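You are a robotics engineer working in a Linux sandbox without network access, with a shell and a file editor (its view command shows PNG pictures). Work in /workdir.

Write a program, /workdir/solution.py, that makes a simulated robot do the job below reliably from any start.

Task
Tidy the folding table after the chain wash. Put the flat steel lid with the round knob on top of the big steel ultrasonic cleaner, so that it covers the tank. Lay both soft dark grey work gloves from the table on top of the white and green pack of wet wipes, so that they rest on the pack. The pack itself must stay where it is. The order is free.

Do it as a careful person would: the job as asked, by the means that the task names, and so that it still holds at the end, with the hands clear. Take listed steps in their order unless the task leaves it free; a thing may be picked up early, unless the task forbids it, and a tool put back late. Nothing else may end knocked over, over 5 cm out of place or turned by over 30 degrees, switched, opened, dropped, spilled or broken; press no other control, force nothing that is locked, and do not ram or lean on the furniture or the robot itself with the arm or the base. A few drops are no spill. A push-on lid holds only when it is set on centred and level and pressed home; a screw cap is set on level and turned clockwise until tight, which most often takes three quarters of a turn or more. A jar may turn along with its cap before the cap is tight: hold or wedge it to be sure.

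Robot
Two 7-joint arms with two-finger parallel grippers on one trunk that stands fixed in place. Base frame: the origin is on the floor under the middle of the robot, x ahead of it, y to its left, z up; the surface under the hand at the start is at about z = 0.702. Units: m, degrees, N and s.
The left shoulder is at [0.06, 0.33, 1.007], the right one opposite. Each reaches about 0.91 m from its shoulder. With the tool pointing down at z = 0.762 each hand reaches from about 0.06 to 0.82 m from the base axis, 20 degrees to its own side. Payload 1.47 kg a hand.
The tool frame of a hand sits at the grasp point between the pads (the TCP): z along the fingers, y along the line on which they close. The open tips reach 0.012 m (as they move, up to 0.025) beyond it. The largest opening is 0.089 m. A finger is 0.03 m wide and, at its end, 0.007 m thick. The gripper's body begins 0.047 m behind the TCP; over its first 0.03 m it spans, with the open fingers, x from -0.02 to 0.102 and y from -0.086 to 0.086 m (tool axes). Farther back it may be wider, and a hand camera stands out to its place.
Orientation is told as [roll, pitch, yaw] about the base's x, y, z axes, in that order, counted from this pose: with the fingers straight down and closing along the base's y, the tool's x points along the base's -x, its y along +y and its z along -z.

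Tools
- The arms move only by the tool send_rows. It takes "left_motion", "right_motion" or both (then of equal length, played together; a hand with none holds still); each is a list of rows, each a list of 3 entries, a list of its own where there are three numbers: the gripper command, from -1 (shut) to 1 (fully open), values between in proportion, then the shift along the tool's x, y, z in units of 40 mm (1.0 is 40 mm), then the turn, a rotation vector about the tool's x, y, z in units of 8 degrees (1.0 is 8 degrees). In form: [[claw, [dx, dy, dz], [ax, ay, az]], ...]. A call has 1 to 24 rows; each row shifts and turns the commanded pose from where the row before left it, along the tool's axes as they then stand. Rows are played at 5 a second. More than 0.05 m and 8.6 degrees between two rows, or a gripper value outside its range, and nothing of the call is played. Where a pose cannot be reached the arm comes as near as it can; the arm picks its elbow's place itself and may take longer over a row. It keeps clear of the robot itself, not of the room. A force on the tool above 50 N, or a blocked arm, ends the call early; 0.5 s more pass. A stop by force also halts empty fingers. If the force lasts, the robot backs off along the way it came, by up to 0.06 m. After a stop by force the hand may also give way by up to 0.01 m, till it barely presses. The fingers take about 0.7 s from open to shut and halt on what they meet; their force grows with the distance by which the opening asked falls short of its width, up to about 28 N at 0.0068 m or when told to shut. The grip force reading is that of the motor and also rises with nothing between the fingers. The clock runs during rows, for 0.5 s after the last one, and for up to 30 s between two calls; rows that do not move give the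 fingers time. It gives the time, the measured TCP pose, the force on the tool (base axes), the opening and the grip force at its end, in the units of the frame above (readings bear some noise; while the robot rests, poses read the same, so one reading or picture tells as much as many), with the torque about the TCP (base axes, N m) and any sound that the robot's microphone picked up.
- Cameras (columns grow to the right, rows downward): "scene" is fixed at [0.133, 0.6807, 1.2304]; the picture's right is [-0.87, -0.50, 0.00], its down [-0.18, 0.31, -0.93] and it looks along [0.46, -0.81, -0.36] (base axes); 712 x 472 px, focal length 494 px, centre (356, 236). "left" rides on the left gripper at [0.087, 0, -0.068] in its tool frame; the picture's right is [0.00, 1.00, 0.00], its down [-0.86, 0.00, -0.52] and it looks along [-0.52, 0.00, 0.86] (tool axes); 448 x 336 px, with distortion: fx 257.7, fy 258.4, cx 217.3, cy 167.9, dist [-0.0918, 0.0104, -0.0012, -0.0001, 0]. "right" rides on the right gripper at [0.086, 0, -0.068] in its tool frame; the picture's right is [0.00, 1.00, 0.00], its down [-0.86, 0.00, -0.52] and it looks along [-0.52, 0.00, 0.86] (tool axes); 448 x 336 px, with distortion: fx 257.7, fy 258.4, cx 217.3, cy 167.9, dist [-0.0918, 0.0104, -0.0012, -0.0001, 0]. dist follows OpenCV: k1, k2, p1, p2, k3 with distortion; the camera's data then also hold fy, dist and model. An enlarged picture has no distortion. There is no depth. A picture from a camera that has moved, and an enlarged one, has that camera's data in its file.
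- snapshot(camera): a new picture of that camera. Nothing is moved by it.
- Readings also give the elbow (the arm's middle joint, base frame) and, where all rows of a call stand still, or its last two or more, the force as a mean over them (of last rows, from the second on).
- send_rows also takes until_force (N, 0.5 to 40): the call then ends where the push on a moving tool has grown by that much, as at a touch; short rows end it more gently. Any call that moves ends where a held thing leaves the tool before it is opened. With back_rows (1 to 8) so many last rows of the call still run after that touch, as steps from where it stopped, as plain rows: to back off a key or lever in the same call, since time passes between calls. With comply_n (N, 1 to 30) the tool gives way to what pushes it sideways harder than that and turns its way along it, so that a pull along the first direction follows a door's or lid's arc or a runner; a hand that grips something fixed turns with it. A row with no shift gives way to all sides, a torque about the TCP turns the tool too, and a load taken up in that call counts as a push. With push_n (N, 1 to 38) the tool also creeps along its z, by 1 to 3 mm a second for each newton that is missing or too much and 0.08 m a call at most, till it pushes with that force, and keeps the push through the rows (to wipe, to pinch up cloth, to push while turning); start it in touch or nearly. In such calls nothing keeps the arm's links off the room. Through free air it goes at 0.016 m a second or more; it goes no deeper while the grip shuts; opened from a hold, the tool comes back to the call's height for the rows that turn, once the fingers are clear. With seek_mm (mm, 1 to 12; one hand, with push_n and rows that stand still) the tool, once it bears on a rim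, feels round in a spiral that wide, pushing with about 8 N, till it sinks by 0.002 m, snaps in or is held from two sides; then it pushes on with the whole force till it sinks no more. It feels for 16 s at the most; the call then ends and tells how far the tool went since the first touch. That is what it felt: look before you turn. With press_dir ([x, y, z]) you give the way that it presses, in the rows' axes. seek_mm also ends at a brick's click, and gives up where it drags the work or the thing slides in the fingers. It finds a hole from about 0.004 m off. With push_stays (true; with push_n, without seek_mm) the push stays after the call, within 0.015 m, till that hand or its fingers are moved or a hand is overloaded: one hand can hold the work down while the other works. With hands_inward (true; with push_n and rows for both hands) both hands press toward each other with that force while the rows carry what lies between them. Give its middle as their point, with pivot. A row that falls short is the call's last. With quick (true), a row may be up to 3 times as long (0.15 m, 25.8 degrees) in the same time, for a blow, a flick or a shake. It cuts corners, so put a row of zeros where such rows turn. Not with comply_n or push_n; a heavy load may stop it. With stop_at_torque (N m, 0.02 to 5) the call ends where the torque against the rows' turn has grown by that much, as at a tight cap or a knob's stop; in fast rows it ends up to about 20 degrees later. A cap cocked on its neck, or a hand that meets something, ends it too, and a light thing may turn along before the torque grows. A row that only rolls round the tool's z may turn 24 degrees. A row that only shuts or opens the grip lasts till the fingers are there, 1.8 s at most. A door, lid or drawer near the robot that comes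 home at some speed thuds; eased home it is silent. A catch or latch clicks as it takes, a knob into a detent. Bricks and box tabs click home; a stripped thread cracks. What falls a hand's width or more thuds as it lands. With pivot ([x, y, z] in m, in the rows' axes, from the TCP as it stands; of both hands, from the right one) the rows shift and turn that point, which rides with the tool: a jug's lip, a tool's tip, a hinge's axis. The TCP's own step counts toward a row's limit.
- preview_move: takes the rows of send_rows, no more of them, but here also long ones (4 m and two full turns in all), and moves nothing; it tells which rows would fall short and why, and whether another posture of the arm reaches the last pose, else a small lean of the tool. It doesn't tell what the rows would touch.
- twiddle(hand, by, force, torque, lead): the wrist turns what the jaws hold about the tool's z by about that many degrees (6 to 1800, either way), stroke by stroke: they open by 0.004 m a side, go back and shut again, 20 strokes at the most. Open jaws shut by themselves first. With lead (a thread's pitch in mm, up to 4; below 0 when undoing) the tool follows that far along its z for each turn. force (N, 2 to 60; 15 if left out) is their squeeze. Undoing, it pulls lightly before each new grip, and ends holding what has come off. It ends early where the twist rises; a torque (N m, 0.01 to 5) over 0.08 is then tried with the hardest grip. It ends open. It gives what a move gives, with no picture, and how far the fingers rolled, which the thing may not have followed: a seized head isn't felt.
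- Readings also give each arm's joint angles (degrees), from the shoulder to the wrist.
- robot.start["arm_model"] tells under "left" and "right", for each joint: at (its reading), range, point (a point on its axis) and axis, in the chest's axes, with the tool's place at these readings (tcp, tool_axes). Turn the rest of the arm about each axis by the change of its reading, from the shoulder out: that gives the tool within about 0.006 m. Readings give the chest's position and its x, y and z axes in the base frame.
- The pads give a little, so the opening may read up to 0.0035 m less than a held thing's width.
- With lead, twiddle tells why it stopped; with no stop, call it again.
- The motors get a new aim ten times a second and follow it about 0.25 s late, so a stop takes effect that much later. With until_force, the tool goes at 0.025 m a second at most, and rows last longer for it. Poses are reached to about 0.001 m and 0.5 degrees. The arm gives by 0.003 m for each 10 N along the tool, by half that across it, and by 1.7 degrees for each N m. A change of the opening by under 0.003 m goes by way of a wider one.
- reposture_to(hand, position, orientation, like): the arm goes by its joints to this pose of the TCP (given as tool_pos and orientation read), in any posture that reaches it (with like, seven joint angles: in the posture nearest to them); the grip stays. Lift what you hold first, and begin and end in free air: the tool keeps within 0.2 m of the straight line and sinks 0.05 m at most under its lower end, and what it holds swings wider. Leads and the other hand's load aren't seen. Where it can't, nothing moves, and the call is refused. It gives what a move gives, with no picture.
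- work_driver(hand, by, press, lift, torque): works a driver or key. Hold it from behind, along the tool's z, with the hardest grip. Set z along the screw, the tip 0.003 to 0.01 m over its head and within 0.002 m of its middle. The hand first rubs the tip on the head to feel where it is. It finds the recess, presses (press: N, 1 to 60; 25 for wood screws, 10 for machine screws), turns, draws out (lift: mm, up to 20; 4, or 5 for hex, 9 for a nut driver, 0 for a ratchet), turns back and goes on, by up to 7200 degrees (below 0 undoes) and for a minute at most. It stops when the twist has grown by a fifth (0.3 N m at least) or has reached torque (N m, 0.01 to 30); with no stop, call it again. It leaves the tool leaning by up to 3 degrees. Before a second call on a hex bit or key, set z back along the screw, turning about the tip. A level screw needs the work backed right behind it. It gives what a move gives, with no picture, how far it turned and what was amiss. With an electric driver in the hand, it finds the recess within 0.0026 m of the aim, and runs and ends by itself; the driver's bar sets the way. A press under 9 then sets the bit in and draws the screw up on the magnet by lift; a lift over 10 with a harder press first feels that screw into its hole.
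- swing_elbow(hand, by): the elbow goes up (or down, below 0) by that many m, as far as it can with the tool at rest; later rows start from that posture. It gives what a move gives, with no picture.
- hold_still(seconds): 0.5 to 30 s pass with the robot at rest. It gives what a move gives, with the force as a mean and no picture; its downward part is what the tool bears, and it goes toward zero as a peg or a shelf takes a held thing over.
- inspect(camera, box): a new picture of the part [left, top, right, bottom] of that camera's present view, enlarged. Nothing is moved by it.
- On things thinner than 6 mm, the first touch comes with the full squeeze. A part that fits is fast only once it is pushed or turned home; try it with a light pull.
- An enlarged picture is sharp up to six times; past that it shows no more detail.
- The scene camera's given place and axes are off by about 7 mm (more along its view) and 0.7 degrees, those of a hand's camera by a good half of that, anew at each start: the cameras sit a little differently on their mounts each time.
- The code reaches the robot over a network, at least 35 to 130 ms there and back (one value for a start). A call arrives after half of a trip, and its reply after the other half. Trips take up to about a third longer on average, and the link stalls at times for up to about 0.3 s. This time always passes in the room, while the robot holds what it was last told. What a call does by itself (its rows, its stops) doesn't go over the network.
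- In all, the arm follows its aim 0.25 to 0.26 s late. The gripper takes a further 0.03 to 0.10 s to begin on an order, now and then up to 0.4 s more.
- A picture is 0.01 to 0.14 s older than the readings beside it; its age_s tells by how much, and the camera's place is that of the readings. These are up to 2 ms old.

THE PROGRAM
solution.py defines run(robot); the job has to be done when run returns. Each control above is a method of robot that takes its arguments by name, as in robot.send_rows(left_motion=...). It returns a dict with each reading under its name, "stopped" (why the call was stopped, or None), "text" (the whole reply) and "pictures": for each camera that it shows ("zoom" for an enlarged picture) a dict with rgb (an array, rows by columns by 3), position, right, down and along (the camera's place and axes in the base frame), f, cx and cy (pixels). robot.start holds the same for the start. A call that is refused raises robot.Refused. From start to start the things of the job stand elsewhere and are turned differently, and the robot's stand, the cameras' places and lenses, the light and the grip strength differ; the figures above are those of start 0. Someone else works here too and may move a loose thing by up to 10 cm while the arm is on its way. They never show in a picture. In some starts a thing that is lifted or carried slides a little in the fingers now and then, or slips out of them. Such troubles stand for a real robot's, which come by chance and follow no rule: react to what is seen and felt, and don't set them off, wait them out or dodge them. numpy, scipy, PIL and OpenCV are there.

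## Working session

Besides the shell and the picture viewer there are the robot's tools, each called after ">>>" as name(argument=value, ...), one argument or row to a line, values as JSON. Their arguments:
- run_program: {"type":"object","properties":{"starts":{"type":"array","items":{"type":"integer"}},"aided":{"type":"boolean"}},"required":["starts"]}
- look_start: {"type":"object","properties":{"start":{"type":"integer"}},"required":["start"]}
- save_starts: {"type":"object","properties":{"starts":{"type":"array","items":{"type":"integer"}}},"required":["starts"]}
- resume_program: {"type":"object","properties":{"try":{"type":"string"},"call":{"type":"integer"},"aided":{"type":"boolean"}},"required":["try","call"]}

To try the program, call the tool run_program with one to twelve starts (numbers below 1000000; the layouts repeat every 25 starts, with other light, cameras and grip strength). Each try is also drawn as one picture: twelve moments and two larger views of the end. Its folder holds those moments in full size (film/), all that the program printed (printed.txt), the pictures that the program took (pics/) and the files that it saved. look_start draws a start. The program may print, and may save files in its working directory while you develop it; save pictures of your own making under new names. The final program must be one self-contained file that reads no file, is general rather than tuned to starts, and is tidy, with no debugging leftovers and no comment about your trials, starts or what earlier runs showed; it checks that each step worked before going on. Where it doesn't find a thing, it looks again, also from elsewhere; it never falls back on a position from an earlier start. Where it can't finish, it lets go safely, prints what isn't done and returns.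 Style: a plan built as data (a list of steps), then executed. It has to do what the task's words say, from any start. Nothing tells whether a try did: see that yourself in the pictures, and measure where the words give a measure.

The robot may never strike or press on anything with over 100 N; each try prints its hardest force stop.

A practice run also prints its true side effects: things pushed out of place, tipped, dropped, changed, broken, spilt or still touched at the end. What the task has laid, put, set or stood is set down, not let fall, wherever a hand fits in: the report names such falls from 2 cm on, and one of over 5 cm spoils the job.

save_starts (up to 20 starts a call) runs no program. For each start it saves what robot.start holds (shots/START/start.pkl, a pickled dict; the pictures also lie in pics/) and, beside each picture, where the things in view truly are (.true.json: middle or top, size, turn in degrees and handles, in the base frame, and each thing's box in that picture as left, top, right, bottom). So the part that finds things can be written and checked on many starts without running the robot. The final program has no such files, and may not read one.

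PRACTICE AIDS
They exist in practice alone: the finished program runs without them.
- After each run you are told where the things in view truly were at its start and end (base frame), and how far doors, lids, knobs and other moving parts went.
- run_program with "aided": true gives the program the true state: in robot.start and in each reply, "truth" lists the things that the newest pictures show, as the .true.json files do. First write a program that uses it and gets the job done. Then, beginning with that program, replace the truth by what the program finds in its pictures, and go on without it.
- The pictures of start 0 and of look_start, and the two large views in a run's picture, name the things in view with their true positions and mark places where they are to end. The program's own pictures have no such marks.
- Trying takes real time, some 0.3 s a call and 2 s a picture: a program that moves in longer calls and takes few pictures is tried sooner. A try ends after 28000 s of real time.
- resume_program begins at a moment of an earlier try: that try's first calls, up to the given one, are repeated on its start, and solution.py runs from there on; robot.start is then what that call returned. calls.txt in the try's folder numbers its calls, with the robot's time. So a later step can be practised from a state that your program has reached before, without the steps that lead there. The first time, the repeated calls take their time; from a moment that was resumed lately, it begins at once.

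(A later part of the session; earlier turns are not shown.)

```bash
cd /workdir/dev; cat main.py | sed -n 420,820p
```

```text
                                     np.arange(-180, 180, 10.0))
        scores *= seen / np.sqrt(np.abs(squares - total ** 2 / len(PRINT_SPOTS)) + FAINT)
        for _ in range(8):
            rough = best_match(points, scores, angles)[1]
            scores[np.linalg.norm(points - rough.at, axis=2) < 0.03] = 0
            if shows_print(view, rough, 0.45):
                found.append(fit_print([view], rough))
    gloves = []
    for glove in sorted(found, key=lambda glove: -likeness(view, glove)):
        apart = [np.linalg.norm(np.cross(glove.at - view.eye, other.at - view.eye))
                 / np.linalg.norm(other.at - view.eye) for other in gloves]
        plausible = TABLE_Z < glove.at[2] < PACK_Z + 0.06 and min(apart, default=1) > 0.035
        if plausible and shows_print(view, glove, LEAST_LIKENESS if has_dark_margin(view, glove) else 0.78):
            gloves.append(glove)
    return sorted(gloves[:2], key=lambda glove: -glove.at[2])


def match_trim(view, cuff):
    """Centre a cuff's pose on its orange trim; None where the trim does not show."""
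    rgb, seen, points = view.plan(cuff.at, 0.06, 0.001)
    red, green, blue = np.moveaxis(rgb, -1, 0)
    hue = (green - blue) / np.maximum(red - blue, 1)
    local = cuff.into(points[seen & (red > 1.4 * blue) & (red > blue + 40) & (hue > 0.2) & (hue < 0.68)])
    middle = np.zeros(3)
    for depth in 0.015, 0.007:
        trim = local[np.all(np.abs(local - middle)[:, :2] < [depth, 0.048], axis=1)]
        if len(trim) < 100:
            return None
        middle[0] = np.median(trim[:, 0])
    low, high = np.percentile(trim[:, 1], [2, 98])
    if high - low < 0.6 * CUFF_WIDTH:
        return None
    middle[1] = np.clip(0, *sorted([low + CUFF_WIDTH / 2, high - CUFF_WIDTH / 2]))
    return Pose(cuff.out(middle), cuff.axes)


def is_lid(view, pose, least=0.6):
    """Whether both the flange and the dome under the knob show where `pose` has them."""
    flange, share = support(view, FLANGE_EDGES, pose)
    return flange > least and share > 0.15 and support(view, DOME_EDGES, pose)[0] > 0.3


def spot_lid(view):
    """The lid on the table, on the cleaner, or resting on something between the two."""
    for z in LID_Z, RIM_Z, LID_Z + 0.04, PACK_Z + 0.01:
        if view.eye[2] > z + 0.15:
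            rough = match_outline(view, FLANGE_EDGES, view.middle(z), 0.4)[1]
            for slack in 0.01, 0.03:
                pose = fit_outline([view], LID_EDGES, rough, FREE, slack)[0]
                if is_lid(view, pose) and support(view, FLANGE_EDGES, pose)[1] > 0.6:
                    return pose
    return None


def fit_held_lid(view, expected):
    """The lid in the fingers, where it may have slid and tipped."""
    tips = [tilt * heading(way) for tilt in (0.14, 0.28) for way in range(0, 360, 45)]
    best, best_lid = 0.7, None
    for leeway, tip in [(1, 0 * UP), (2.4, 0 * UP), *product([2.4], tips)]:
        lid = fit_outline([view], LID_EDGES, expected.nudged(np.r_[0, 0, 0, tip]), leeway * HELD, leeway * 0.005)[0]
        good = support(view, FLANGE_EDGES, lid)[0]
        if good > best:
            best, best_lid = good, lid
        if best > 0.85:
            break
    return best_lid


def spot_rim(view):
    rough = match_outline(view, RIM_EDGES, view.middle(RIM_Z), 0.35)[1]
    pose = fit_outline([view], RIM_EDGES, rough)[0]
    good, share = support(view, RIM_EDGES, pose)
    return pose if good > 0.5 and share > 0.6 else None


def spot_pack(view):
    score, pose = match_pack(view, view.middle(PACK_Z), 0.38)
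    return pose if score > 0.6 else None


def spot_pot(view):
    score, pose = match_pot(view, view.middle(POT_Z), 0.3)
    return pose if score > 0.45 else None


# ---------------------------------------------------------------------- arms

class Trouble(Exception):
    """A step did not go as planned."""


class Arm:
    def __init__(self, robot, side):
        self.robot, self.side = robot, side
        self.sign = 1 if side == "left" else -1
        self.shoulder = np.array([0.06, 0.33 * self.sign, 1.007])
        self.parking = Pose(np.array([0.33, 0.4 * self.sign, 1.13]), lean(0, 15))
        self.reading = robot.start
        self.opening = FULL_OPENING
        self.mount = np.zeros(6)
        self.let_go()

    def let_go(self):
        self.taken_from = self.last_open = None
        self.load = np.empty((0, 3))

    @property
    def pose(self):
        turn = Rotation.from_euler("xyz", self.reading[self.side + "_orientation"], degrees=True)
        return Pose(np.array(self.reading[self.side + "_tool_pos"]), turn.as_matrix() @ np.diag([-1.0, 1.0, -1.0]))

    @property
    def width(self):
        return self.reading[self.side + "_gripper_width"]

    @property
    def lift(self):
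        """The force with which something pushes the tool up."""
        return self.reading[self.side + "_ft_force"][2]

    def is_parked(self):
        return np.linalg.norm(self.pose.at - self.parking.at) < 0.02

    def azimuth(self, pose):
        """The camera's bearing, counted the way round that this wrist can turn from its rest."""
        return wrap(pose.yaw + 20 * self.sign) - 20 * self.sign

    def twist(self, pose):
        return abs(self.azimuth(pose) - bearing(pose.at - self.shoulder))

    def reaches(self, pose):
        x, y, z = pose.into(self.shoulder)
        return math.hypot(z + 0.247, math.hypot(x, y) - 0.076) < 0.632

    def path(self, goals, step=0.04):
        """Poses, one for each row, that lead through the goals."""
        poses, start = [], self.pose
        for goal in goals:
            first, turn = self.azimuth(start), self.azimuth(goal) - self.azimuth(start)
            tilt = about_z(-first) @ start.axes
            swing = Rotation.from_matrix(about_z(-first - turn) @ goal.axes @ tilt.T).as_rotvec(degrees=True)
            count = math.ceil(max(np.linalg.norm(goal.at - start.at) / step, math.hypot(turn, *swing) / 7, 1))
            for t in np.arange(1, count + 1) / count:
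                axes = about_z(first + t * turn) @ Rotation.from_rotvec(t * swing, degrees=True).as_matrix() @ tilt
                poses.append(Pose(start.at + t * (goal.at - start.at), axes))
            start = goal
        return poses

    def play(self, poses, openings=None, **options):
        """Send poses as rows; tell whether they ended at a touch that was asked for."""
        openings = [self.opening] * len(poses) if openings is None else openings
        self.opening = openings[-1]
        for first in range(0, len(poses), 24):
            rows, here = [], self.pose
            for pose, opening in zip(poses[first:first + 24], openings[first:]):
                step = here.inverse().carrying(pose)
                turn = Rotation.from_matrix(step.axes).as_rotvec(degrees=True)
                rows.append([2 * opening / FULL_OPENING - 1, (step.at / 0.04).tolist(), (turn / 8).tolist()])
                here = pose
            try:
                self.reading = self.robot.send_rows(**{self.side + "_motion": rows}, **options)
            except self.robot.Refused as refusal:
                raise Trouble(f"a move was refused: {refusal}") from refusal
            stopped = self.reading["stopped"]
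            if stopped and "as much as was asked" in stopped:
                return True
            if stopped:
                raise Trouble(stopped)
        return False

    def move(self, *goals, step=0.04):
        self.play(self.path(goals, step))
        if np.linalg.norm(self.pose.at - goals[-1].at) > 0.02:
            raise Trouble(f"the {self.side} hand fell short of its goal")

    def feel(self, goal, force=4.0, step=0.003):
        """Creep toward a goal; tell whether something was touched on the way."""
        return self.play(self.path([goal], step), until_force=force)

    def grip(self, opening):
        self.play([self.pose] * 4, [opening] * 4)

    def release(self, opening, toward=None):
        """Open gently, so that what was squeezed does not spring away. Meanwhile move level `toward` a pose."""
        shift = ((toward or self.pose).at - self.pose.at) * [1, 1, 0]
        self.let_go()
        count = max(2, int((opening - self.width) / 0.01))
        shares = np.minimum(np.arange(1, count + 4) / count, 1)
        self.play([self.pose.shifted(share * shift) for share in shares[1:]],
                  (self.width + shares[:-1] * (opening - self.width)).tolist())

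    def rest(self, seconds):
        self.reading = self.robot.hold_still(seconds=seconds)

    def look(self):
        picture = self.robot.snapshot(camera=self.side)["pictures"][self.side]
        return View(picture, self.pose, self.width, self.mount)


class Block(namedtuple("Block", "top half radius")):
    """An upright obstacle: the pose of its top, half its sides, and a radius added all round."""

    def gap(self, points):
        local = self.top.into(points)
        beyond = np.abs(local[..., :2]) - self.half
        aside = np.linalg.norm(np.maximum(beyond, 0), axis=-1) + np.minimum(beyond.max(axis=-1), 0) - self.radius
        above = local[..., 2]
        return np.min(np.hypot(np.maximum(aside, 0), np.maximum(above, 0)) + np.minimum(np.maximum(aside, above), 0))


def routes(start, goal):
    """Ways from one pose to another, the shortest and lowest first."""
    yield [goal]
    for z in sorted([start.at[2], goal.at[2], *np.arange(0.86, 1.2, 0.06)]):
        up, over = (pose.shifted(max(0.0, z - pose.at[2]) * UP) for pose in (start, goal))
        inboard = np.array([0.36, (start.at[1] + goal.at[1]) / 2, z])
        yield [over, goal]
        yield [up, over, goal]
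        yield [up, Pose(inboard, goal.axes), over, goal]
        yield [up, Pose(inboard, start.axes), Pose(inboard, goal.axes), over, goal]


# ------------------------------------------------------------------- the job

CAMERA = np.array([0.087, 0, -0.068])
LOOKOUTS = {"left": [(0.5, 0.15), (0.65, 0.3), (0.4, -0.05), (0.4, 0.35), (0.6, -0.05)],
            "right": [(0.5, -0.35), (0.5, -0.05), (0.7, -0.35), (0.35, -0.45), (0.7, 0.0)]}
KNOB_OPENING = 0.055
CUFF_DEPTH = 0.036                          # from the trim to where the fingers take the cuff
CUFF_LEEWAY = [(0, 0), (0, -0.003), (0, 0.003), (-4, 0), (4, 0)]    # turn of the hand and its shift aside
FOLDED_CUFF = (0.0095, 0.0168)              # opening at which the fingers hold a cuff that has arched up
LID_LOAD = grid(0.163, 0.086, 0.0407) - 0.025 * UP   # with room for the lid to tip in the fingers
GLOVE_LOAD = np.array([(x, y, -drop * x) for x in (0.1, 0.2) for y in (-0.045, 0.045) for drop in (0, 0.55)])


class Job:
    """The steps of the job, and what they have found out about the table."""

    def __init__(self, robot):
        self.left, self.right = Arm(robot, "left"), Arm(robot, "right")
        self.rim = self.pack = self.pot = None
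        self.lid = self.seat = self.held_lid = None
        self.glove = self.cuff = None
        self.laid, self.beside = [], []
        self.blocked_grips, self.doubted = [], []
        self.skew = 0.0                     # of the hand against the glove that it holds
        self.sway = -1                      # the side toward which the next pinch sweeps, if both are free

    # Getting about

    def obstacles(self):
        blocks = []
        if self.rim:
            blocks.append(Block(self.rim, (0.165, 0.09), 0))
        if self.pack:
            blocks.append(Block(self.pack.shifted(-0.005 * UP), PACK_HALF, 0))
        if self.pot:
            blocks += [Block(self.pot.shifted(rise * UP), (0, 0), radius)
                       for rise, radius in ((-0.025, 0.108), (0.01, 0.094), (0.3, 0.055))]
        return blocks + [Block(glove, (0.11, 0.042), 0) for glove in self.laid + self.beside]

    def gap(self, poses, body):
        """The least distance between the obstacles and a body, given in tool axes, at any of the poses."""
        points = np.vstack([pose.out(body) for pose in poses])
        return min([1.0] + [block.gap(points) for block in self.obstacles()])

    def travel(self, arm, goal, step=0.04, opening=None):
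        """Go to a pose by the lowest route that keeps hand and load clear. Open on the way only if there is room."""
        start = arm.pose
        if opening and self.gap([start], hand_points(opening)) > 0.01:
            arm.opening = opening
        body = np.vstack([hand_points(max(arm.opening, arm.width)), arm.load])
        at_ends = self.gap([start, goal], body) - 0.002
        best = (min(0.005, at_ends), None)
        for route in routes(start, goal):
            if all(arm.reaches(pose) or np.allclose(pose.at, goal.at) for pose in route):
                gap = self.gap(arm.path(route, 0.015), body)
                if gap > best[0]:
                    best = (gap, route)
                if gap > min(0.025, at_ends):
                    break
        if best[1] is None:
            raise Trouble(f"there is no clear way for the {arm.side} hand")
        arm.move(*best[1], step=step)
        if opening and arm.opening != opening:
            arm.grip(opening)

    def look_at(self, arm, target, azimuth=0.0, distance=0.42, tilt=21):
        """Take a picture of a place, from straight above it or as near to that as the arm gets."""
        sight = np.array([-math.sin(math.radians(21)), 0, math.cos(math.radians(21))])
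        for turn, farther, extra in product((0, -25, 25, -50, 50, -90, 90, 180), (0, 0.06), range(0, 35, 5)):
            axes = lean(azimuth + turn, tilt + extra)
            pose = Pose(target - axes @ (CAMERA + (distance + farther) * sight), axes)
            if arm.reaches(pose) and arm.twist(pose) < 150 and self.gap([pose], hand_points(FULL_OPENING)) > 0.02:
                self.travel(arm, pose, opening=FULL_OPENING)
                return arm.look()
        raise Trouble(f"the {arm.side} camera cannot get a view")

    def search(self, arm, spot, name, z, near=()):
        """Look for a thing from where the hand is, then from one lookout after another."""
        found = spot(arm.look())
        for place in [*near, *LOOKOUTS[arm.side]]:
            if found is None:
                found = spot(self.look_at(arm, np.r_[place[:2], z], distance=0.45, tilt=21 + 80 * (z - TABLE_Z)))
        if found is None:
            raise Trouble(f"{name} is nowhere to be seen")
        return found

    def park(self, arm):
        self.travel(arm, arm.parking, opening=FULL_OPENING)

    def recover(self, arm):
        """Set down what the hand still holds where it came from, open where the hand was last open, and rise."""
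        arm.rest(1.5)
        if arm.taken_from and arm.width > 0.002:
            if np.linalg.norm((arm.pose.at - arm.taken_from.at)[:2]) > 0.02:
                self.travel(arm, arm.taken_from.shifted(0.1 * UP), step=0.03)
            arm.move(arm.taken_from.shifted(min(0.06, arm.pose.at[2] - arm.taken_from.at[2]) * UP), step=0.02)
            arm.feel(arm.taken_from.shifted(0.003 * UP), force=3.5)
        wide = FULL_OPENING if arm is self.left else KNOB_OPENING
        if 0.002 < arm.width < wide - 0.003:
            arm.release(wide, arm.last_open)
        arm.let_go()
        rise = min(0.12, 1.05 - arm.pose.at[2])
        if rise > 0:
            arm.move(arm.pose.shifted(rise * UP), step=0.02)

    # Taking stock

    def find_pack(self):
        self.pack = self.search(self.left, spot_pack, "the pack of wipes", PACK_Z)

    def calibrate_right_camera(self):
        """The lid, seen from three sides, shows how the camera sits on its mount."""
        lid = self.search(self.right, spot_lid, "the lid", LID_Z)
        views = [self.look_at(self.right, lid.at, azimuth, tilt=tilt) for azimuth, tilt in ((130, 5), (50, 15), (-30, 30))]
        lid, mount = fit_outline(views, LID_EDGES, lid._replace(at=np.r_[lid.at[:2], LID_Z], axes=about_z(lid.yaw)),
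                                 slack=0.014, calibrate=True)
        for view in views:
            view.mount = mount
        if not all(is_lid(view, lid, 0.75) for view in views):
            raise Trouble("the views of the lid do not agree")
        self.lid, self.right.mount = lid, mount

    def find_cleaner(self):
        ahead = [(0.72, 0.0), (0.72, -0.15), (0.72, 0.15)]
        self.rim = self.search(self.right, spot_rim, "the cleaner", RIM_Z, ahead)
        rim = spot_rim(self.view_of_tank(self.right))
        if rim is None or np.linalg.norm(rim.at - self.rim.at) > 0.015:
            self.rim = None
            raise Trouble("the views of the cleaner do not agree")
        self.rim = rim

    def view_of_tank(self, arm):
        return self.look_at(arm, self.rim.at, -15 * arm.sign, 0.31, 42)

    def calibrate_left_camera(self):
        """The top of the cleaner, whose place the right camera has measured, does the same for the left camera."""
        covered = self.lid is not None and np.linalg.norm(self.lid.at - self.rim.at) < 0.02
        edges, known = (LID_EDGES, self.lid) if covered else (RIM_EDGES, self.rim)
        views = [self.look_at(self.left, known.at, azimuth, 0.33, 42) for azimuth in (-45, 5)]
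        known, mount = fit_outline(views, edges, known, KNOWN, slack=0.014, calibrate=True)
        for view in views:
            view.mount = mount
        if not all(support(view, edges, known)[0] > 0.6 for view in views):
            raise Trouble("the left camera does not see the cleaner where the right one did")
        self.left.mount = mount

    def find_pot(self):
        rough = self.search(self.left, spot_pot, "the pot", POT_Z, [self.rim.at + [-0.1, 0.25, 0]])
        self.pot = rough
        self.pot = spot_pot(self.look_at(self.left, rough.at, 0, 0.36, 40)) or rough

    # The lid

    def seats(self):
        return [Pose.level(*self.rim.at + 0.001 * UP, self.rim.yaw + turn) for turn in (0, 180)]

    def find_lid(self):
        rough = self.search(self.right, spot_lid, "the lid", LID_Z, [self.lid.at] if self.lid else [])
        on_cleaner = rough.at[2] > RIM_Z - 0.05
        view = self.view_of_tank(self.right) if on_cleaner else self.look_at(self.right, rough.at, 0, 0.38)
        self.lid = self.follow_lid(view, rough, FREE, 0.012)

    @staticmethod
    def follow_lid(view, expected, spread, slack=0.008):
        lid = fit_outline([view], LID_EDGES, expected, spread, slack)[0]
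        if not is_lid(view, lid):
            raise Trouble("the lid is not where it was")
        return lid

    def choose_knob_grip(self):
        """The most upright grip, in the lid's axes, with which the hand reaches both the lid and the cleaner."""
        arm, options = self.right, []
        for turn, seat in product(range(0, 360, 5), self.seats()):
            for tilt in range(16, 48, 2):
                grip = Pose(KNOB + 0.012 * UP - 0.004 * heading(turn), lean(turn, tilt))
                take, put = self.lid.carrying(grip), seat.carrying(grip)
                if max(arm.twist(take), arm.twist(put)) > 140:
                    break
                if all(arm.reaches(end.shifted(rise * UP)) for end in (put, take) for rise in (0.06, 0)):
```

```bash
cd /workdir/dev; cat main.py | sed -n 820,1200p
```

```text
                if all(arm.reaches(end.shifted(rise * UP)) for end in (put, take) for rise in (0.06, 0)):
                    crowding = max(0.0, 0.025 - self.gap([take], hand_points(KNOB_OPENING)))
                    options.append((tilt + 0.15 * arm.twist(take) + 0.03 * arm.twist(put) + 1500 * crowding, grip, seat))
                    break
        if not options:
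            raise Trouble("the lid is out of reach")
        return min(options, key=lambda option: option[0])[1:]

    def grasp_lid(self):
        arm = self.right
        grip, self.seat = self.choose_knob_grip()
        self.travel(arm, self.lid.carrying(grip).shifted(0.06 * UP), opening=KNOB_OPENING)
        self.lid = self.follow_lid(arm.look(), self.lid, NEAR)
        grasp = self.lid.carrying(grip)
        arm.move(grasp.shifted(0.035 * UP), step=0.02)
        arm.feel(grasp)
        self.lid = self.follow_lid(arm.look(), self.lid, NEAR)
        if np.linalg.norm(self.lid.carrying(grip).at - arm.pose.at) > 0.005:
            raise Trouble("the fingers are not round the knob")
        arm.grip(0)
        self.check_knob_held()
        self.held_lid = arm.pose.inverse().carrying(self.lid)
        arm.taken_from, arm.load = arm.pose, self.held_lid.out(LID_LOAD)

    def check_knob_held(self):
        if abs(self.right.width - KNOB_WIDTH) > 0.007:
            raise Trouble("the knob is not between the fingers")

    def place_for_hand(self, rise):
        """See how the lid now sits in the fingers; give the hand's pose that holds it `rise` above its seat."""
        self.check_knob_held()
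        arm = self.right
        lid = fit_held_lid(arm.look(), arm.pose.carrying(self.held_lid))
        if lid is not None:
            self.held_lid = arm.pose.inverse().carrying(lid)
            home = self.seat.carrying(self.held_lid.inverse())
            if arm.reaches(home):
                return home.shifted(rise * UP)
        raise Trouble("the lid has shifted too far in the fingers")

    def carry_lid(self):
        arm = self.right
        arm.move(arm.pose.shifted(0.04 * UP), step=0.015)
        goal = self.place_for_hand(0.05)
        arm.move(arm.pose.shifted(np.clip(goal.at[2] - arm.pose.at[2], 0, 0.15) * UP), step=0.03)
        self.travel(arm, goal, step=0.03)

    def seat_lid(self):
        arm = self.right
        arm.move(self.place_for_hand(0.017), step=0.008)
        home = self.place_for_hand(0.0)
        arm.move(home.shifted(0.015 * UP), step=0.005)
        arm.feel(home.shifted(-0.005 * UP), step=0.0015)
        for radius in 0.003, 0.0055:
            if arm.pose.at[2] > home.at[2] + 0.002:
                self.ease_in(radius)
        arm.release(KNOB_OPENING)
        arm.move(arm.pose.shifted(0.04 * UP - 0.03 * arm.pose.axes[:, 2]), step=0.02)

    def ease_in(self, radius):
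        """Circle under a light push till the lid's recess drops into the tank."""
        here = self.right.pose
        circle = [here.nudged(np.r_[radius * min(1, k / 12) * heading(52 * k), 0, 0, 6 * radius * math.sin(1.3 * k)])
                  for k in range(21)]
        self.right.play([here, *circle, here, here], push_n=3, comply_n=4, press_dir=(-UP @ here.axes).tolist())

    def lid_is_seated(self, arm):
        if self.held_lid is None:
            return False
        view = self.view_of_tank(arm)
        lid = fit_outline([view], LID_EDGES, self.seat, FREE, 0.012)[0]
        if not is_lid(view, lid):
            return False
        self.lid, offset = lid, self.seat.into(lid.at)
        return np.linalg.norm(offset[:2]) < 0.005 and offset[2] < 0.003 and lid.slope < 1.3

    # The gloves

    def on_pack(self, glove):
        middle = self.pack.into(glove.out([0.01, 0, 0]))
        return middle[2] > -0.005 and bool(np.all(np.abs(middle[:2]) < PACK_HALF - [0.06, 0.022]))

    def gloves_are_laid(self):
        """Look down on the pack and the table round it. One glove may hide the other's print."""
        view = self.look_at(self.left, self.pack.at, 0, 0.33)
        gloves = match_gloves(view)
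        score, pack = match_pack(view, self.pack.at, 0.25)
        covered = any(glove.at[2] > PACK_Z - 0.02 for glove in gloves)
        if score > 0.6 and not covered or score > 0.45 and np.linalg.norm(pack.at - self.pack.at) > 0.02:
            self.pack = pack
        self.laid = [glove for glove in gloves if self.on_pack(glove)]
        if len(gloves) == len(self.laid) == 1:
            return gloves[0].at[2] > PACK_Z + 1.85 * GLOVE_THICKNESS or covered_share(view, self.pack) > 0.7
        return len(self.laid) == 2

    def spot_loose_glove(self, view):
        """The highest glove that is not on the pack; places that a close look has not borne out come last."""
        loose = [glove for glove in match_gloves(view) if not self.on_pack(glove)]
        return min(loose, default=None,
                   key=lambda glove: sum(np.linalg.norm(glove.at - place) < 0.03 for place in self.doubted))

    def find_glove(self):
        """Two close views of the print give a glove's place, height and slope, and its trim gives the cuff."""
        arm, views = self.left, []
        near = [self.glove.at] if self.glove else []
        glove = self.search(arm, self.spot_loose_glove, "a glove that is not on the pack", TABLE_Z, near)
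        for distance, tilt in (0.27, 28), (0.23, 2):
            views.append(self.look_at(arm, glove.out([-0.045, 0, 0]), glove.yaw, distance, tilt))
            gloves = match_gloves(views[-1])
            close = [seen for seen in gloves if np.linalg.norm(seen.at - glove.at) < 0.06]
            if not close:
                self.doubted.append(glove.at)
                raise Trouble("the glove is not where it was")
            glove = close[0]
        self.beside = [other for other in gloves if other is not glove and other.at[2] > glove.at[2] - 0.008]
        glove = fit_print(views, glove)
        sloping = fit_print(views, glove, tilting=True)
        self.glove = glove = sloping if sloping.slope > 10 else glove
        if not all(shows_print(view, glove, LEAST_LIKENESS) for view in views):
            raise Trouble("the views of the glove do not agree")
        cuff = Pose(glove.out([-CUFF_TO_PRINT, 0, 0]), glove.axes)
        self.cuff = match_trim(views[-1], cuff) or cuff

    def choose_cuff_grip(self, cuff):
        """The hand's pose across a cuff that stays clearest of the things round it, and its gap to them.

        The cuff arches up best under upright fingers on the bare table, and under leaning ones on another glove.
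        """
        arm, body, options = self.left, hand_points(FULL_OPENING), []
        on_table = cuff.at[2] < TABLE_Z + 1.4 * GLOVE_THICKNESS
        depths, tilts = ((0, 0.004), (0, -5)) if on_table else ((-0.003, 0, -0.006), (9, 12, 5))
        for depth, (turn, aside), tilt in product(depths, CUFF_LEEWAY, tilts):
            axes = cuff.axes @ lean(turn, tilt)
            tips = cuff.out([CUFF_DEPTH + depth, aside, -GLOVE_THICKNESS])
            tips[2] = max(tips[2], TABLE_Z) + 0.014 * math.sin(math.radians(abs(tilt)))
            pose = Pose(tips - tip_reach(FULL_OPENING) * axes[:, 2], axes)
            if arm.reaches(pose) and arm.reaches(pose.shifted(0.09 * UP)) and arm.twist(pose) < 165:
                gap = self.gap([pose.shifted(0.008 * UP), pose.shifted(0.04 * UP)], body[body[:, 2] > 0])
                gap = min(gap, self.gap([pose, pose.shifted(0.04 * UP)], body[body[:, 2] <= 0]))
                repeats = sum(np.linalg.norm(pose.out(body) - other.out(body), axis=1).max() < 0.015
                              for other in self.blocked_grips)
                merit = (min(gap, 0.007) - 0.0006 * abs(turn) - 0.0006 * abs(tilt - tilts[0])
                         - 0.4 * abs(depth - depths[0]) - 0.6 * abs(aside) - 0.004 * repeats)
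                options.append((merit, pose, gap))
        if not options:
            raise Trouble("the glove is out of reach")
        return max(options, key=lambda option: option[0])[1:]

    def choose_drag(self):
        """The pose of the shut hand on the wrist of the glove, and the shortest shift that frees the cuff."""
        arm, cuff, options = self.left, self.cuff, []
        shut, wide = hand_points(0), hand_points(FULL_OPENING)
        wrist = np.r_[cuff.out([CUFF_DEPTH, 0, 0])[:2], TABLE_Z + 0.013]
        back = grid(0.07, 0.04, 0.02) + [0.065, 0, 0]
        for distance, way in product((0.03, 0.05, 0.07, 0.09, 0.12), range(90, 271, 15)):
            shift = distance * heading(cuff.yaw + way)
            room = min(0.015, self.gap([Pose(wrist + shift, lean(cuff.yaw + turn, 0)) for turn in (-8, 8)], wide))
            rubbing = min(0.0, self.gap([cuff.shifted(shift)], back) + 0.005)
            straying = max(0.0, np.linalg.norm((cuff.out([0.1, 0, 0]) + shift - self.rim.at)[:2]) - 0.4)
            merit = room + 0.5 * rubbing - 0.2 * straying - 0.08 * distance
            for turn in 0, -45, 45, -90, 90:
                axes = lean(cuff.yaw + turn, 0)
                pose = Pose(cuff.out([0.05, 0, 0]) - tip_reach(0) * axes[:, 2], axes)
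                ends = [pose.shifted(-0.005 * UP), pose.shifted(shift - 0.005 * UP), pose.shifted(0.06 * UP)]
                if all(map(arm.reaches, ends)) and arm.twist(pose) < 150:
                    crowding = min(0.0, self.gap(ends, shut) - 0.01)
                    options.append((merit + 2 * crowding - 1e-5 * abs(turn), pose, shift))
        if not options:
            raise Trouble("the glove is out of reach")
        return max(options, key=lambda option: option[0])[1:]

    def make_room(self):
        """Where the open hand does not fit round the cuff, drag the glove to a freer place with shut finger tips."""
        arm = self.left
        for _ in range(2):
            if self.choose_cuff_grip(self.cuff)[1] > 0.003 and len(self.blocked_grips) < 2:
                return
            contact, shift = self.choose_drag()
            arm.grip(0)
            self.travel(arm, contact.shifted(0.03 * UP), step=0.025)
            arm.move(contact.shifted(0.008 * UP), step=0.008)
            if not arm.feel(contact.shifted(-0.012 * UP), force=2, step=0.001):
                raise Trouble("the glove is not where it was")
            here = arm.pose
            arm.play([here, here, *arm.path([here.shifted(shift)], 0.005)], push_n=5)
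            arm.move(arm.pose.shifted(0.06 * UP), step=0.02)
            self.blocked_grips = []
            self.find_glove()

    def straddle_cuff(self):
        """Lower the open fingers to both sides of the cuff. From there the print gives its height exactly."""
        arm = self.left
        grasp, gap = self.choose_cuff_grip(self.cuff)
        if gap < -0.005:
            raise Trouble("the glove lies too close to other things")
        self.travel(arm, grasp.shifted(0.04 * UP), step=0.025, opening=FULL_OPENING)
        arm.feel(grasp.shifted(0.007 * UP), force=2.5)
        view = arm.look()
        glove = fit_print([view], self.glove)
        shift = glove.at - self.glove.at
        if not shows_print(view, glove, 0.45) or np.any(np.abs(shift) > [0.007, 0.007, 0.011]):
            raise Trouble("the glove is not where it was")
        bottom = self.cuff.out([CUFF_DEPTH, 0, -GLOVE_THICKNESS])[2]
        on_table = bottom + shift[2] < TABLE_Z + 0.005
        goal = grasp.shifted(((TABLE_Z if on_table else bottom + shift[2]) - max(bottom, TABLE_Z)) * UP)
        arm.feel(goal.shifted(-0.004 * on_table * UP), force=2.5, step=0.0015)
        if arm.pose.at[2] > goal.at[2] + 0.004 + 0.001 * len(self.blocked_grips):
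            self.blocked_grips.append(grasp)
            raise Trouble("the fingers met something above the cuff")
        self.skew = wrap(grasp.yaw - glove.yaw)

    def choose_sweep(self):
        """How far the hand moves aside as it shuts: one finger rests, the other sweeps the cuff away from things."""
        start, options = self.left.pose, []
        rooms = [min(0.06, self.gap([start.shifted(-GLOVE_THICKNESS * UP)], finger_points(FULL_OPENING, side)))
                 for side in (-1, 1)]
        side = np.sign(rooms[1] - rooms[0] + 0.01 * self.sway)
        for share in 1.0, 0.75, 0.5, 0.25, 0.0:
            end = start.shifted(start.axes @ [0, 0.038 * side * share, -0.02])
            options.append((min(0.005, self.gap([end], hand_points(0.012))) + 0.001 * share, side * share))
        return max(options)[1]

    def pinch_cuff(self):
        """Shut the fingers with their tips level. The grip is sound if the cuff arches up between the pads."""
        arm = self.left
        start, sweep = arm.pose, self.choose_sweep()
        arm.last_open = start
        openings = [0.08, 0.072, 0.064, 0.056, 0.046, 0.035, 0.024, 0.012, 0, 0, 0]
        arm.play([start.shifted(start.axes @ [0, sweep * (FULL_OPENING - max(opening, 0.012)) / 2,
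                                              tip_reach(FULL_OPENING) - tip_reach(opening)])
                  for opening in openings], openings)
        if not FOLDED_CUFF[0] < arm.width < FOLDED_CUFF[1] or arm.lift > 9:
            self.sway *= -1
            raise Trouble("the cuff has not arched up between the fingers")
        arm.taken_from, arm.load = arm.pose, GLOVE_LOAD @ lean(0, 8)

    def lift_glove(self):
        arm = self.left
        for rise in 0.025, 0.055:
            arm.move(arm.pose.shifted(rise * UP), step=0.018)
            if arm.width < 0.007:
                raise Trouble("the cuff is sliding out of the fingers")
        self.blocked_grips, self.beside = [], []

    def beds(self, end, side):
        """Poses of the hand that lay a glove on one half of the pack, each with its cost and the glove's middle."""
        arm, body, options = self.left, hand_points(FULL_OPENING), []
        along = Pose.level(*self.pack.at, self.pack.yaw + end)
        for aside, tilt in product(np.arange(0.04, -0.02, -0.005), (15, 8)):
            start, middle = along.out([[-0.11, side * aside, 0], [0, side * (0.022 + 0.2 * aside), 0]])
            bed = Pose.level(*start, bearing(middle - start))
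            pose = Pose(bed.out([CUFF_DEPTH - 0.004, 0, 0.0265]), lean(bed.yaw + self.skew, tilt))
            if arm.reaches(pose) and arm.reaches(pose.shifted(0.12 * UP)) and arm.twist(pose) < 150:
                crowding = max(0.0, 0.014 - self.gap([pose.shifted(0.05 * UP)], body))
                options.append((4 * crowding + 0.5 * (0.04 - aside) + 0.0002 * (15 - tilt), pose, middle))
        return options

    def choose_bed(self):
        """The first glove takes the more cramped half, so that the second one has room beside it."""
        halves = {(end, side): self.beds(end, side) for end, side in product((0, 180), (-1, 1))}
        options = []
        for (end, side), beds in halves.items():
            other_half = min([0.05] + [bed[0] for bed in halves[end, -side]])
            for cost, pose, middle in beds:
                cost += 0.00005 * abs(self.left.azimuth(pose) - self.left.azimuth(self.left.pose))
                for glove in self.laid:
                    apart = abs((self.pack.into(glove.at) - self.pack.into(middle))[1])
                    cost += 1.5 * max(0.0, 0.06 - apart) + 0.01 * (abs(wrap(glove.yaw - pose.yaw)) > 90)
                options.append((cost if self.laid else cost + 2 * other_half + 0.001 * side, pose))
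        if not options:
            raise Trouble("the pack is out of reach")
        return min(options, key=lambda option: option[0])[1]

    def lay_glove(self):
        arm = self.left
        release = self.choose_bed()
        self.travel(arm, release.shifted(0.11 * UP), step=0.03)
        arm.move(release.shifted(0.05 * UP), step=0.02)
        if arm.feel(release, force=2.5):
            arm.move(arm.pose.shifted(0.004 * UP), step=0.002)
        if arm.width < 0.002:
            raise Trouble("the cuff has slipped out of the fingers")
        arm.release(FULL_OPENING)
        arm.move(arm.pose.shifted(0.09 * UP), step=0.015)


# ------------------------------------------------------------------ the plan

Task = namedtuple("Task", "name arm goal steps tries vital", defaults=[2, False])


def make_plan(job):
    left, right = job.left, job.right
    cover_tank = [job.find_lid, job.grasp_lid, job.carry_lid, job.seat_lid]
    park_left = Task("take the left hand away", left, left.is_parked, [partial(job.park, left)])
    park_right = Task("take the right hand away", right, right.is_parked, [partial(job.park, right)])
    return [
        Task("find the pack", left, lambda: job.pack, [job.find_pack]),
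        park_left,
        Task("calibrate the right camera", right, lambda: right.mount.any(), [job.calibrate_right_camera], 3),
        Task("find the cleaner", right, lambda: job.rim, [job.find_cleaner], 3, vital=True),
        Task("put the lid on the cleaner", right, partial(job.lid_is_seated, right), cover_tank, 7),
        park_right,
        Task("calibrate the left camera", left, lambda: left.mount.any(), [job.calibrate_left_camera]),
        Task("find the pot", left, lambda: job.pot, [job.find_pot]),
        Task("find the pack", left, lambda: job.pack, [job.find_pack], vital=True),
        Task("lay both gloves on the pack", left, job.gloves_are_laid,
             [job.find_glove, job.make_room, job.straddle_cuff, job.pinch_cuff, job.lift_glove, job.lay_glove], 14),
        park_left,
        Task("leave the lid on the cleaner", right, partial(job.lid_is_seated, right), cover_tank, 3),
        park_right,
    ]


def back_off(job, task):
    """Let go and rise; a stop on the way calls for a second attempt."""
    for _ in range(2):
        try:
            return job.recover(task.arm)
        except Trouble as trouble:
            print(f"{task.name}: while letting go, {trouble}")


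def carry_out(job, task):
    """Go through a task's steps till its goal is seen to hold."""
    for tries_left in range(task.tries, -1, -1):
        try:
            if task.goal():
                return True
            for step in task.steps if tries_left else []:
                step()
        except Trouble as trouble:
            print(f"{task.name}: {trouble}")
            back_off(job, task)
    return False


def run(robot):
    job = Job(robot)
    plan, undone = make_plan(job), []
    for index, task in enumerate(plan):
        if not carry_out(job, task):
            undone += plan[index:] if task.vital else [task]
            if task.vital:
                break
    if undone:
        print("Not done: " + "; ".join(task.name for task in undone))
    else:
        print("The lid covers the tank and both gloves lie on the pack.")
```

```bash
cd /workdir/dev; cat mk.sh; cat wrap.py; ./mk.sh; python -m pyflakes main.py; wc -l ../solution.py main.py; cat sumr.py
```

```text
#!/bin/bash
cd /workdir/dev; cat main.py wrap.py $1 > ../solution.py; python -m pyflakes main.py 2>/dev/null; python -c "import ast;ast.parse(open('../solution.py').read())"


# ---- dev wrapper
import pickle, sys, traceback
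_LOG=open('log.txt','w'); _N=[0]; _T={}
def log(*a): print(*a,file=_LOG,flush=True)
def _r(v,k=1000): return np.round(np.asarray(v,float)*k,1).tolist()
def _ps(p): return None if p is None else (_r(p.at),round(p.yaw,1),round(math.degrees(math.acos(min(1,abs(p.axes[2,2])))),1))
def _caller():
    return '>'.join([f.name for f in traceback.extract_stack() if hasattr(Job,f.name) and f.name!='__init__'][:3])
def _tr(r):
    out=[]
    for t in r.get('truth',[]):
        if t['name']=='steel lid': out.append(('lid',[round(x*1000) for x in t['centre']],t['yaw'],t['tilt']))
        if t['name']=='wet wipes pack': out.append(('pack',[round(x*1000) for x in t['centre']],t['yaw']))
        if t['name']=='work glove': out.append(('gl',[round(x*1000) for x in t['centre']],t['top_z']))
    new=[o for o in out if o not in _T.get('last',[])]; _T['last']=(_T.get('last',[]) if not new else [])+out
    return new or ''
class _Rob:
    def __init__(s,r): s.r=r; s.start=r.start; s.Refused=r.Refused; s.last=r.start
    def send_rows(s,**k):
        s.last=L=s.r.send_rows(**k); h='left' if 'left_motion' in k else 'right'
        log(' ',_caller(),len(k[h+'_motion']),'t',L['time_s'],_r(L[h+'_tool_pos']),L[h+'_orientation'],'F',L[h+'_ft_force'],'w',L[h+'_gripper_width'],(L['stopped'] or '')[:90],*[L[v] for v in L if 'sound' in v or 'hear' in v],_tr(L))
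        return L
    def hold_still(s,**k): s.last=s.r.hold_still(**k); return s.last
    def snapshot(s,camera):
        r=s.r.snapshot(camera=camera); _N[0]+=1; tag=_caller().split('>')[0]
        pickle.dump({'pic':r['pictures'][camera],'truth':r.get('truth',[]),'tag':tag,'cam':camera,'mount':getattr(_J[0],camera).mount,'read':{k:v for k,v in s.last.items() if k not in('pictures','truth','text','arm_model')}},open(f'v{_N[0]:02d}_{tag}.pkl','wb'))
        log('  pic',_N[0],_caller(),_tr(r)); return r
_J=[None]
def _hook(name):
    f=getattr(Job,name)
    def g(s,*a,**k):
        try: r=f(s,*a,**k)
        except Trouble as e: log('TROUBLE',name,e); raise
        if name.startswith('choose'): log('STEP',name,[_ps(x) if isinstance(x,Pose) else _r(x) for x in ([r] if isinstance(r,(Pose,float,np.floating)) else r)])
        else: log('STEP',name,*[f'{k}={_ps(getattr(s,k))}' for k in('rim','pack','pot','lid','cuff') if k in name or (k,name) in(('rim','find_cleaner'),('cuff','find_glove'),('pack','gloves_are_laid'))],*([r] if r is not None else []),*([[(_r(s.pack.into(p.at)),round(wrap(p.yaw-s.pack.yaw))) for p in s.laid]] if 'laid' in name else []),*([_r(s.left.mount),_r(s.right.mount)] if 'calib' in name else []))
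        return r
    g.__name__=name; setattr(Job,name,g)
for _n in list(vars(Job)):
    if _n.startswith(('find_','calibrate','grasp','carry','seat_','lid_is','gloves_are','lay_','choose','ease','make_room','pinch','recover','straddle','lift_')): _hook(_n)
_init=Job.__init__
def _i(s,r): _init(s,r); _J[0]=s
Job.__init__=_i
_run=run
def run(robot): _run(_Rob(robot))
  1214 ../solution.py
  1168 main.py
  2382 total
import sys,re,glob
for d in sys.argv[1:]:
    L=open(d+'/log.txt').read().split('\n'); print('==',d.split('/')[-1])
    for l in L:
        if l.startswith('TROUBLE') or 'stopped' in l and 'as much' not in l and 'in row' not in l: print('  ',l[:130])
        elif l.startswith('  pinch_cuff'): print('   pinch',re.search(r'F \[.*?\] w \S+',l).group(0))
        elif l.startswith('STEP gloves_are_laid') and 'True' in l: print('  ',l.split(') ',1)[1][:120])
python3.13: No module named pyflakes
```

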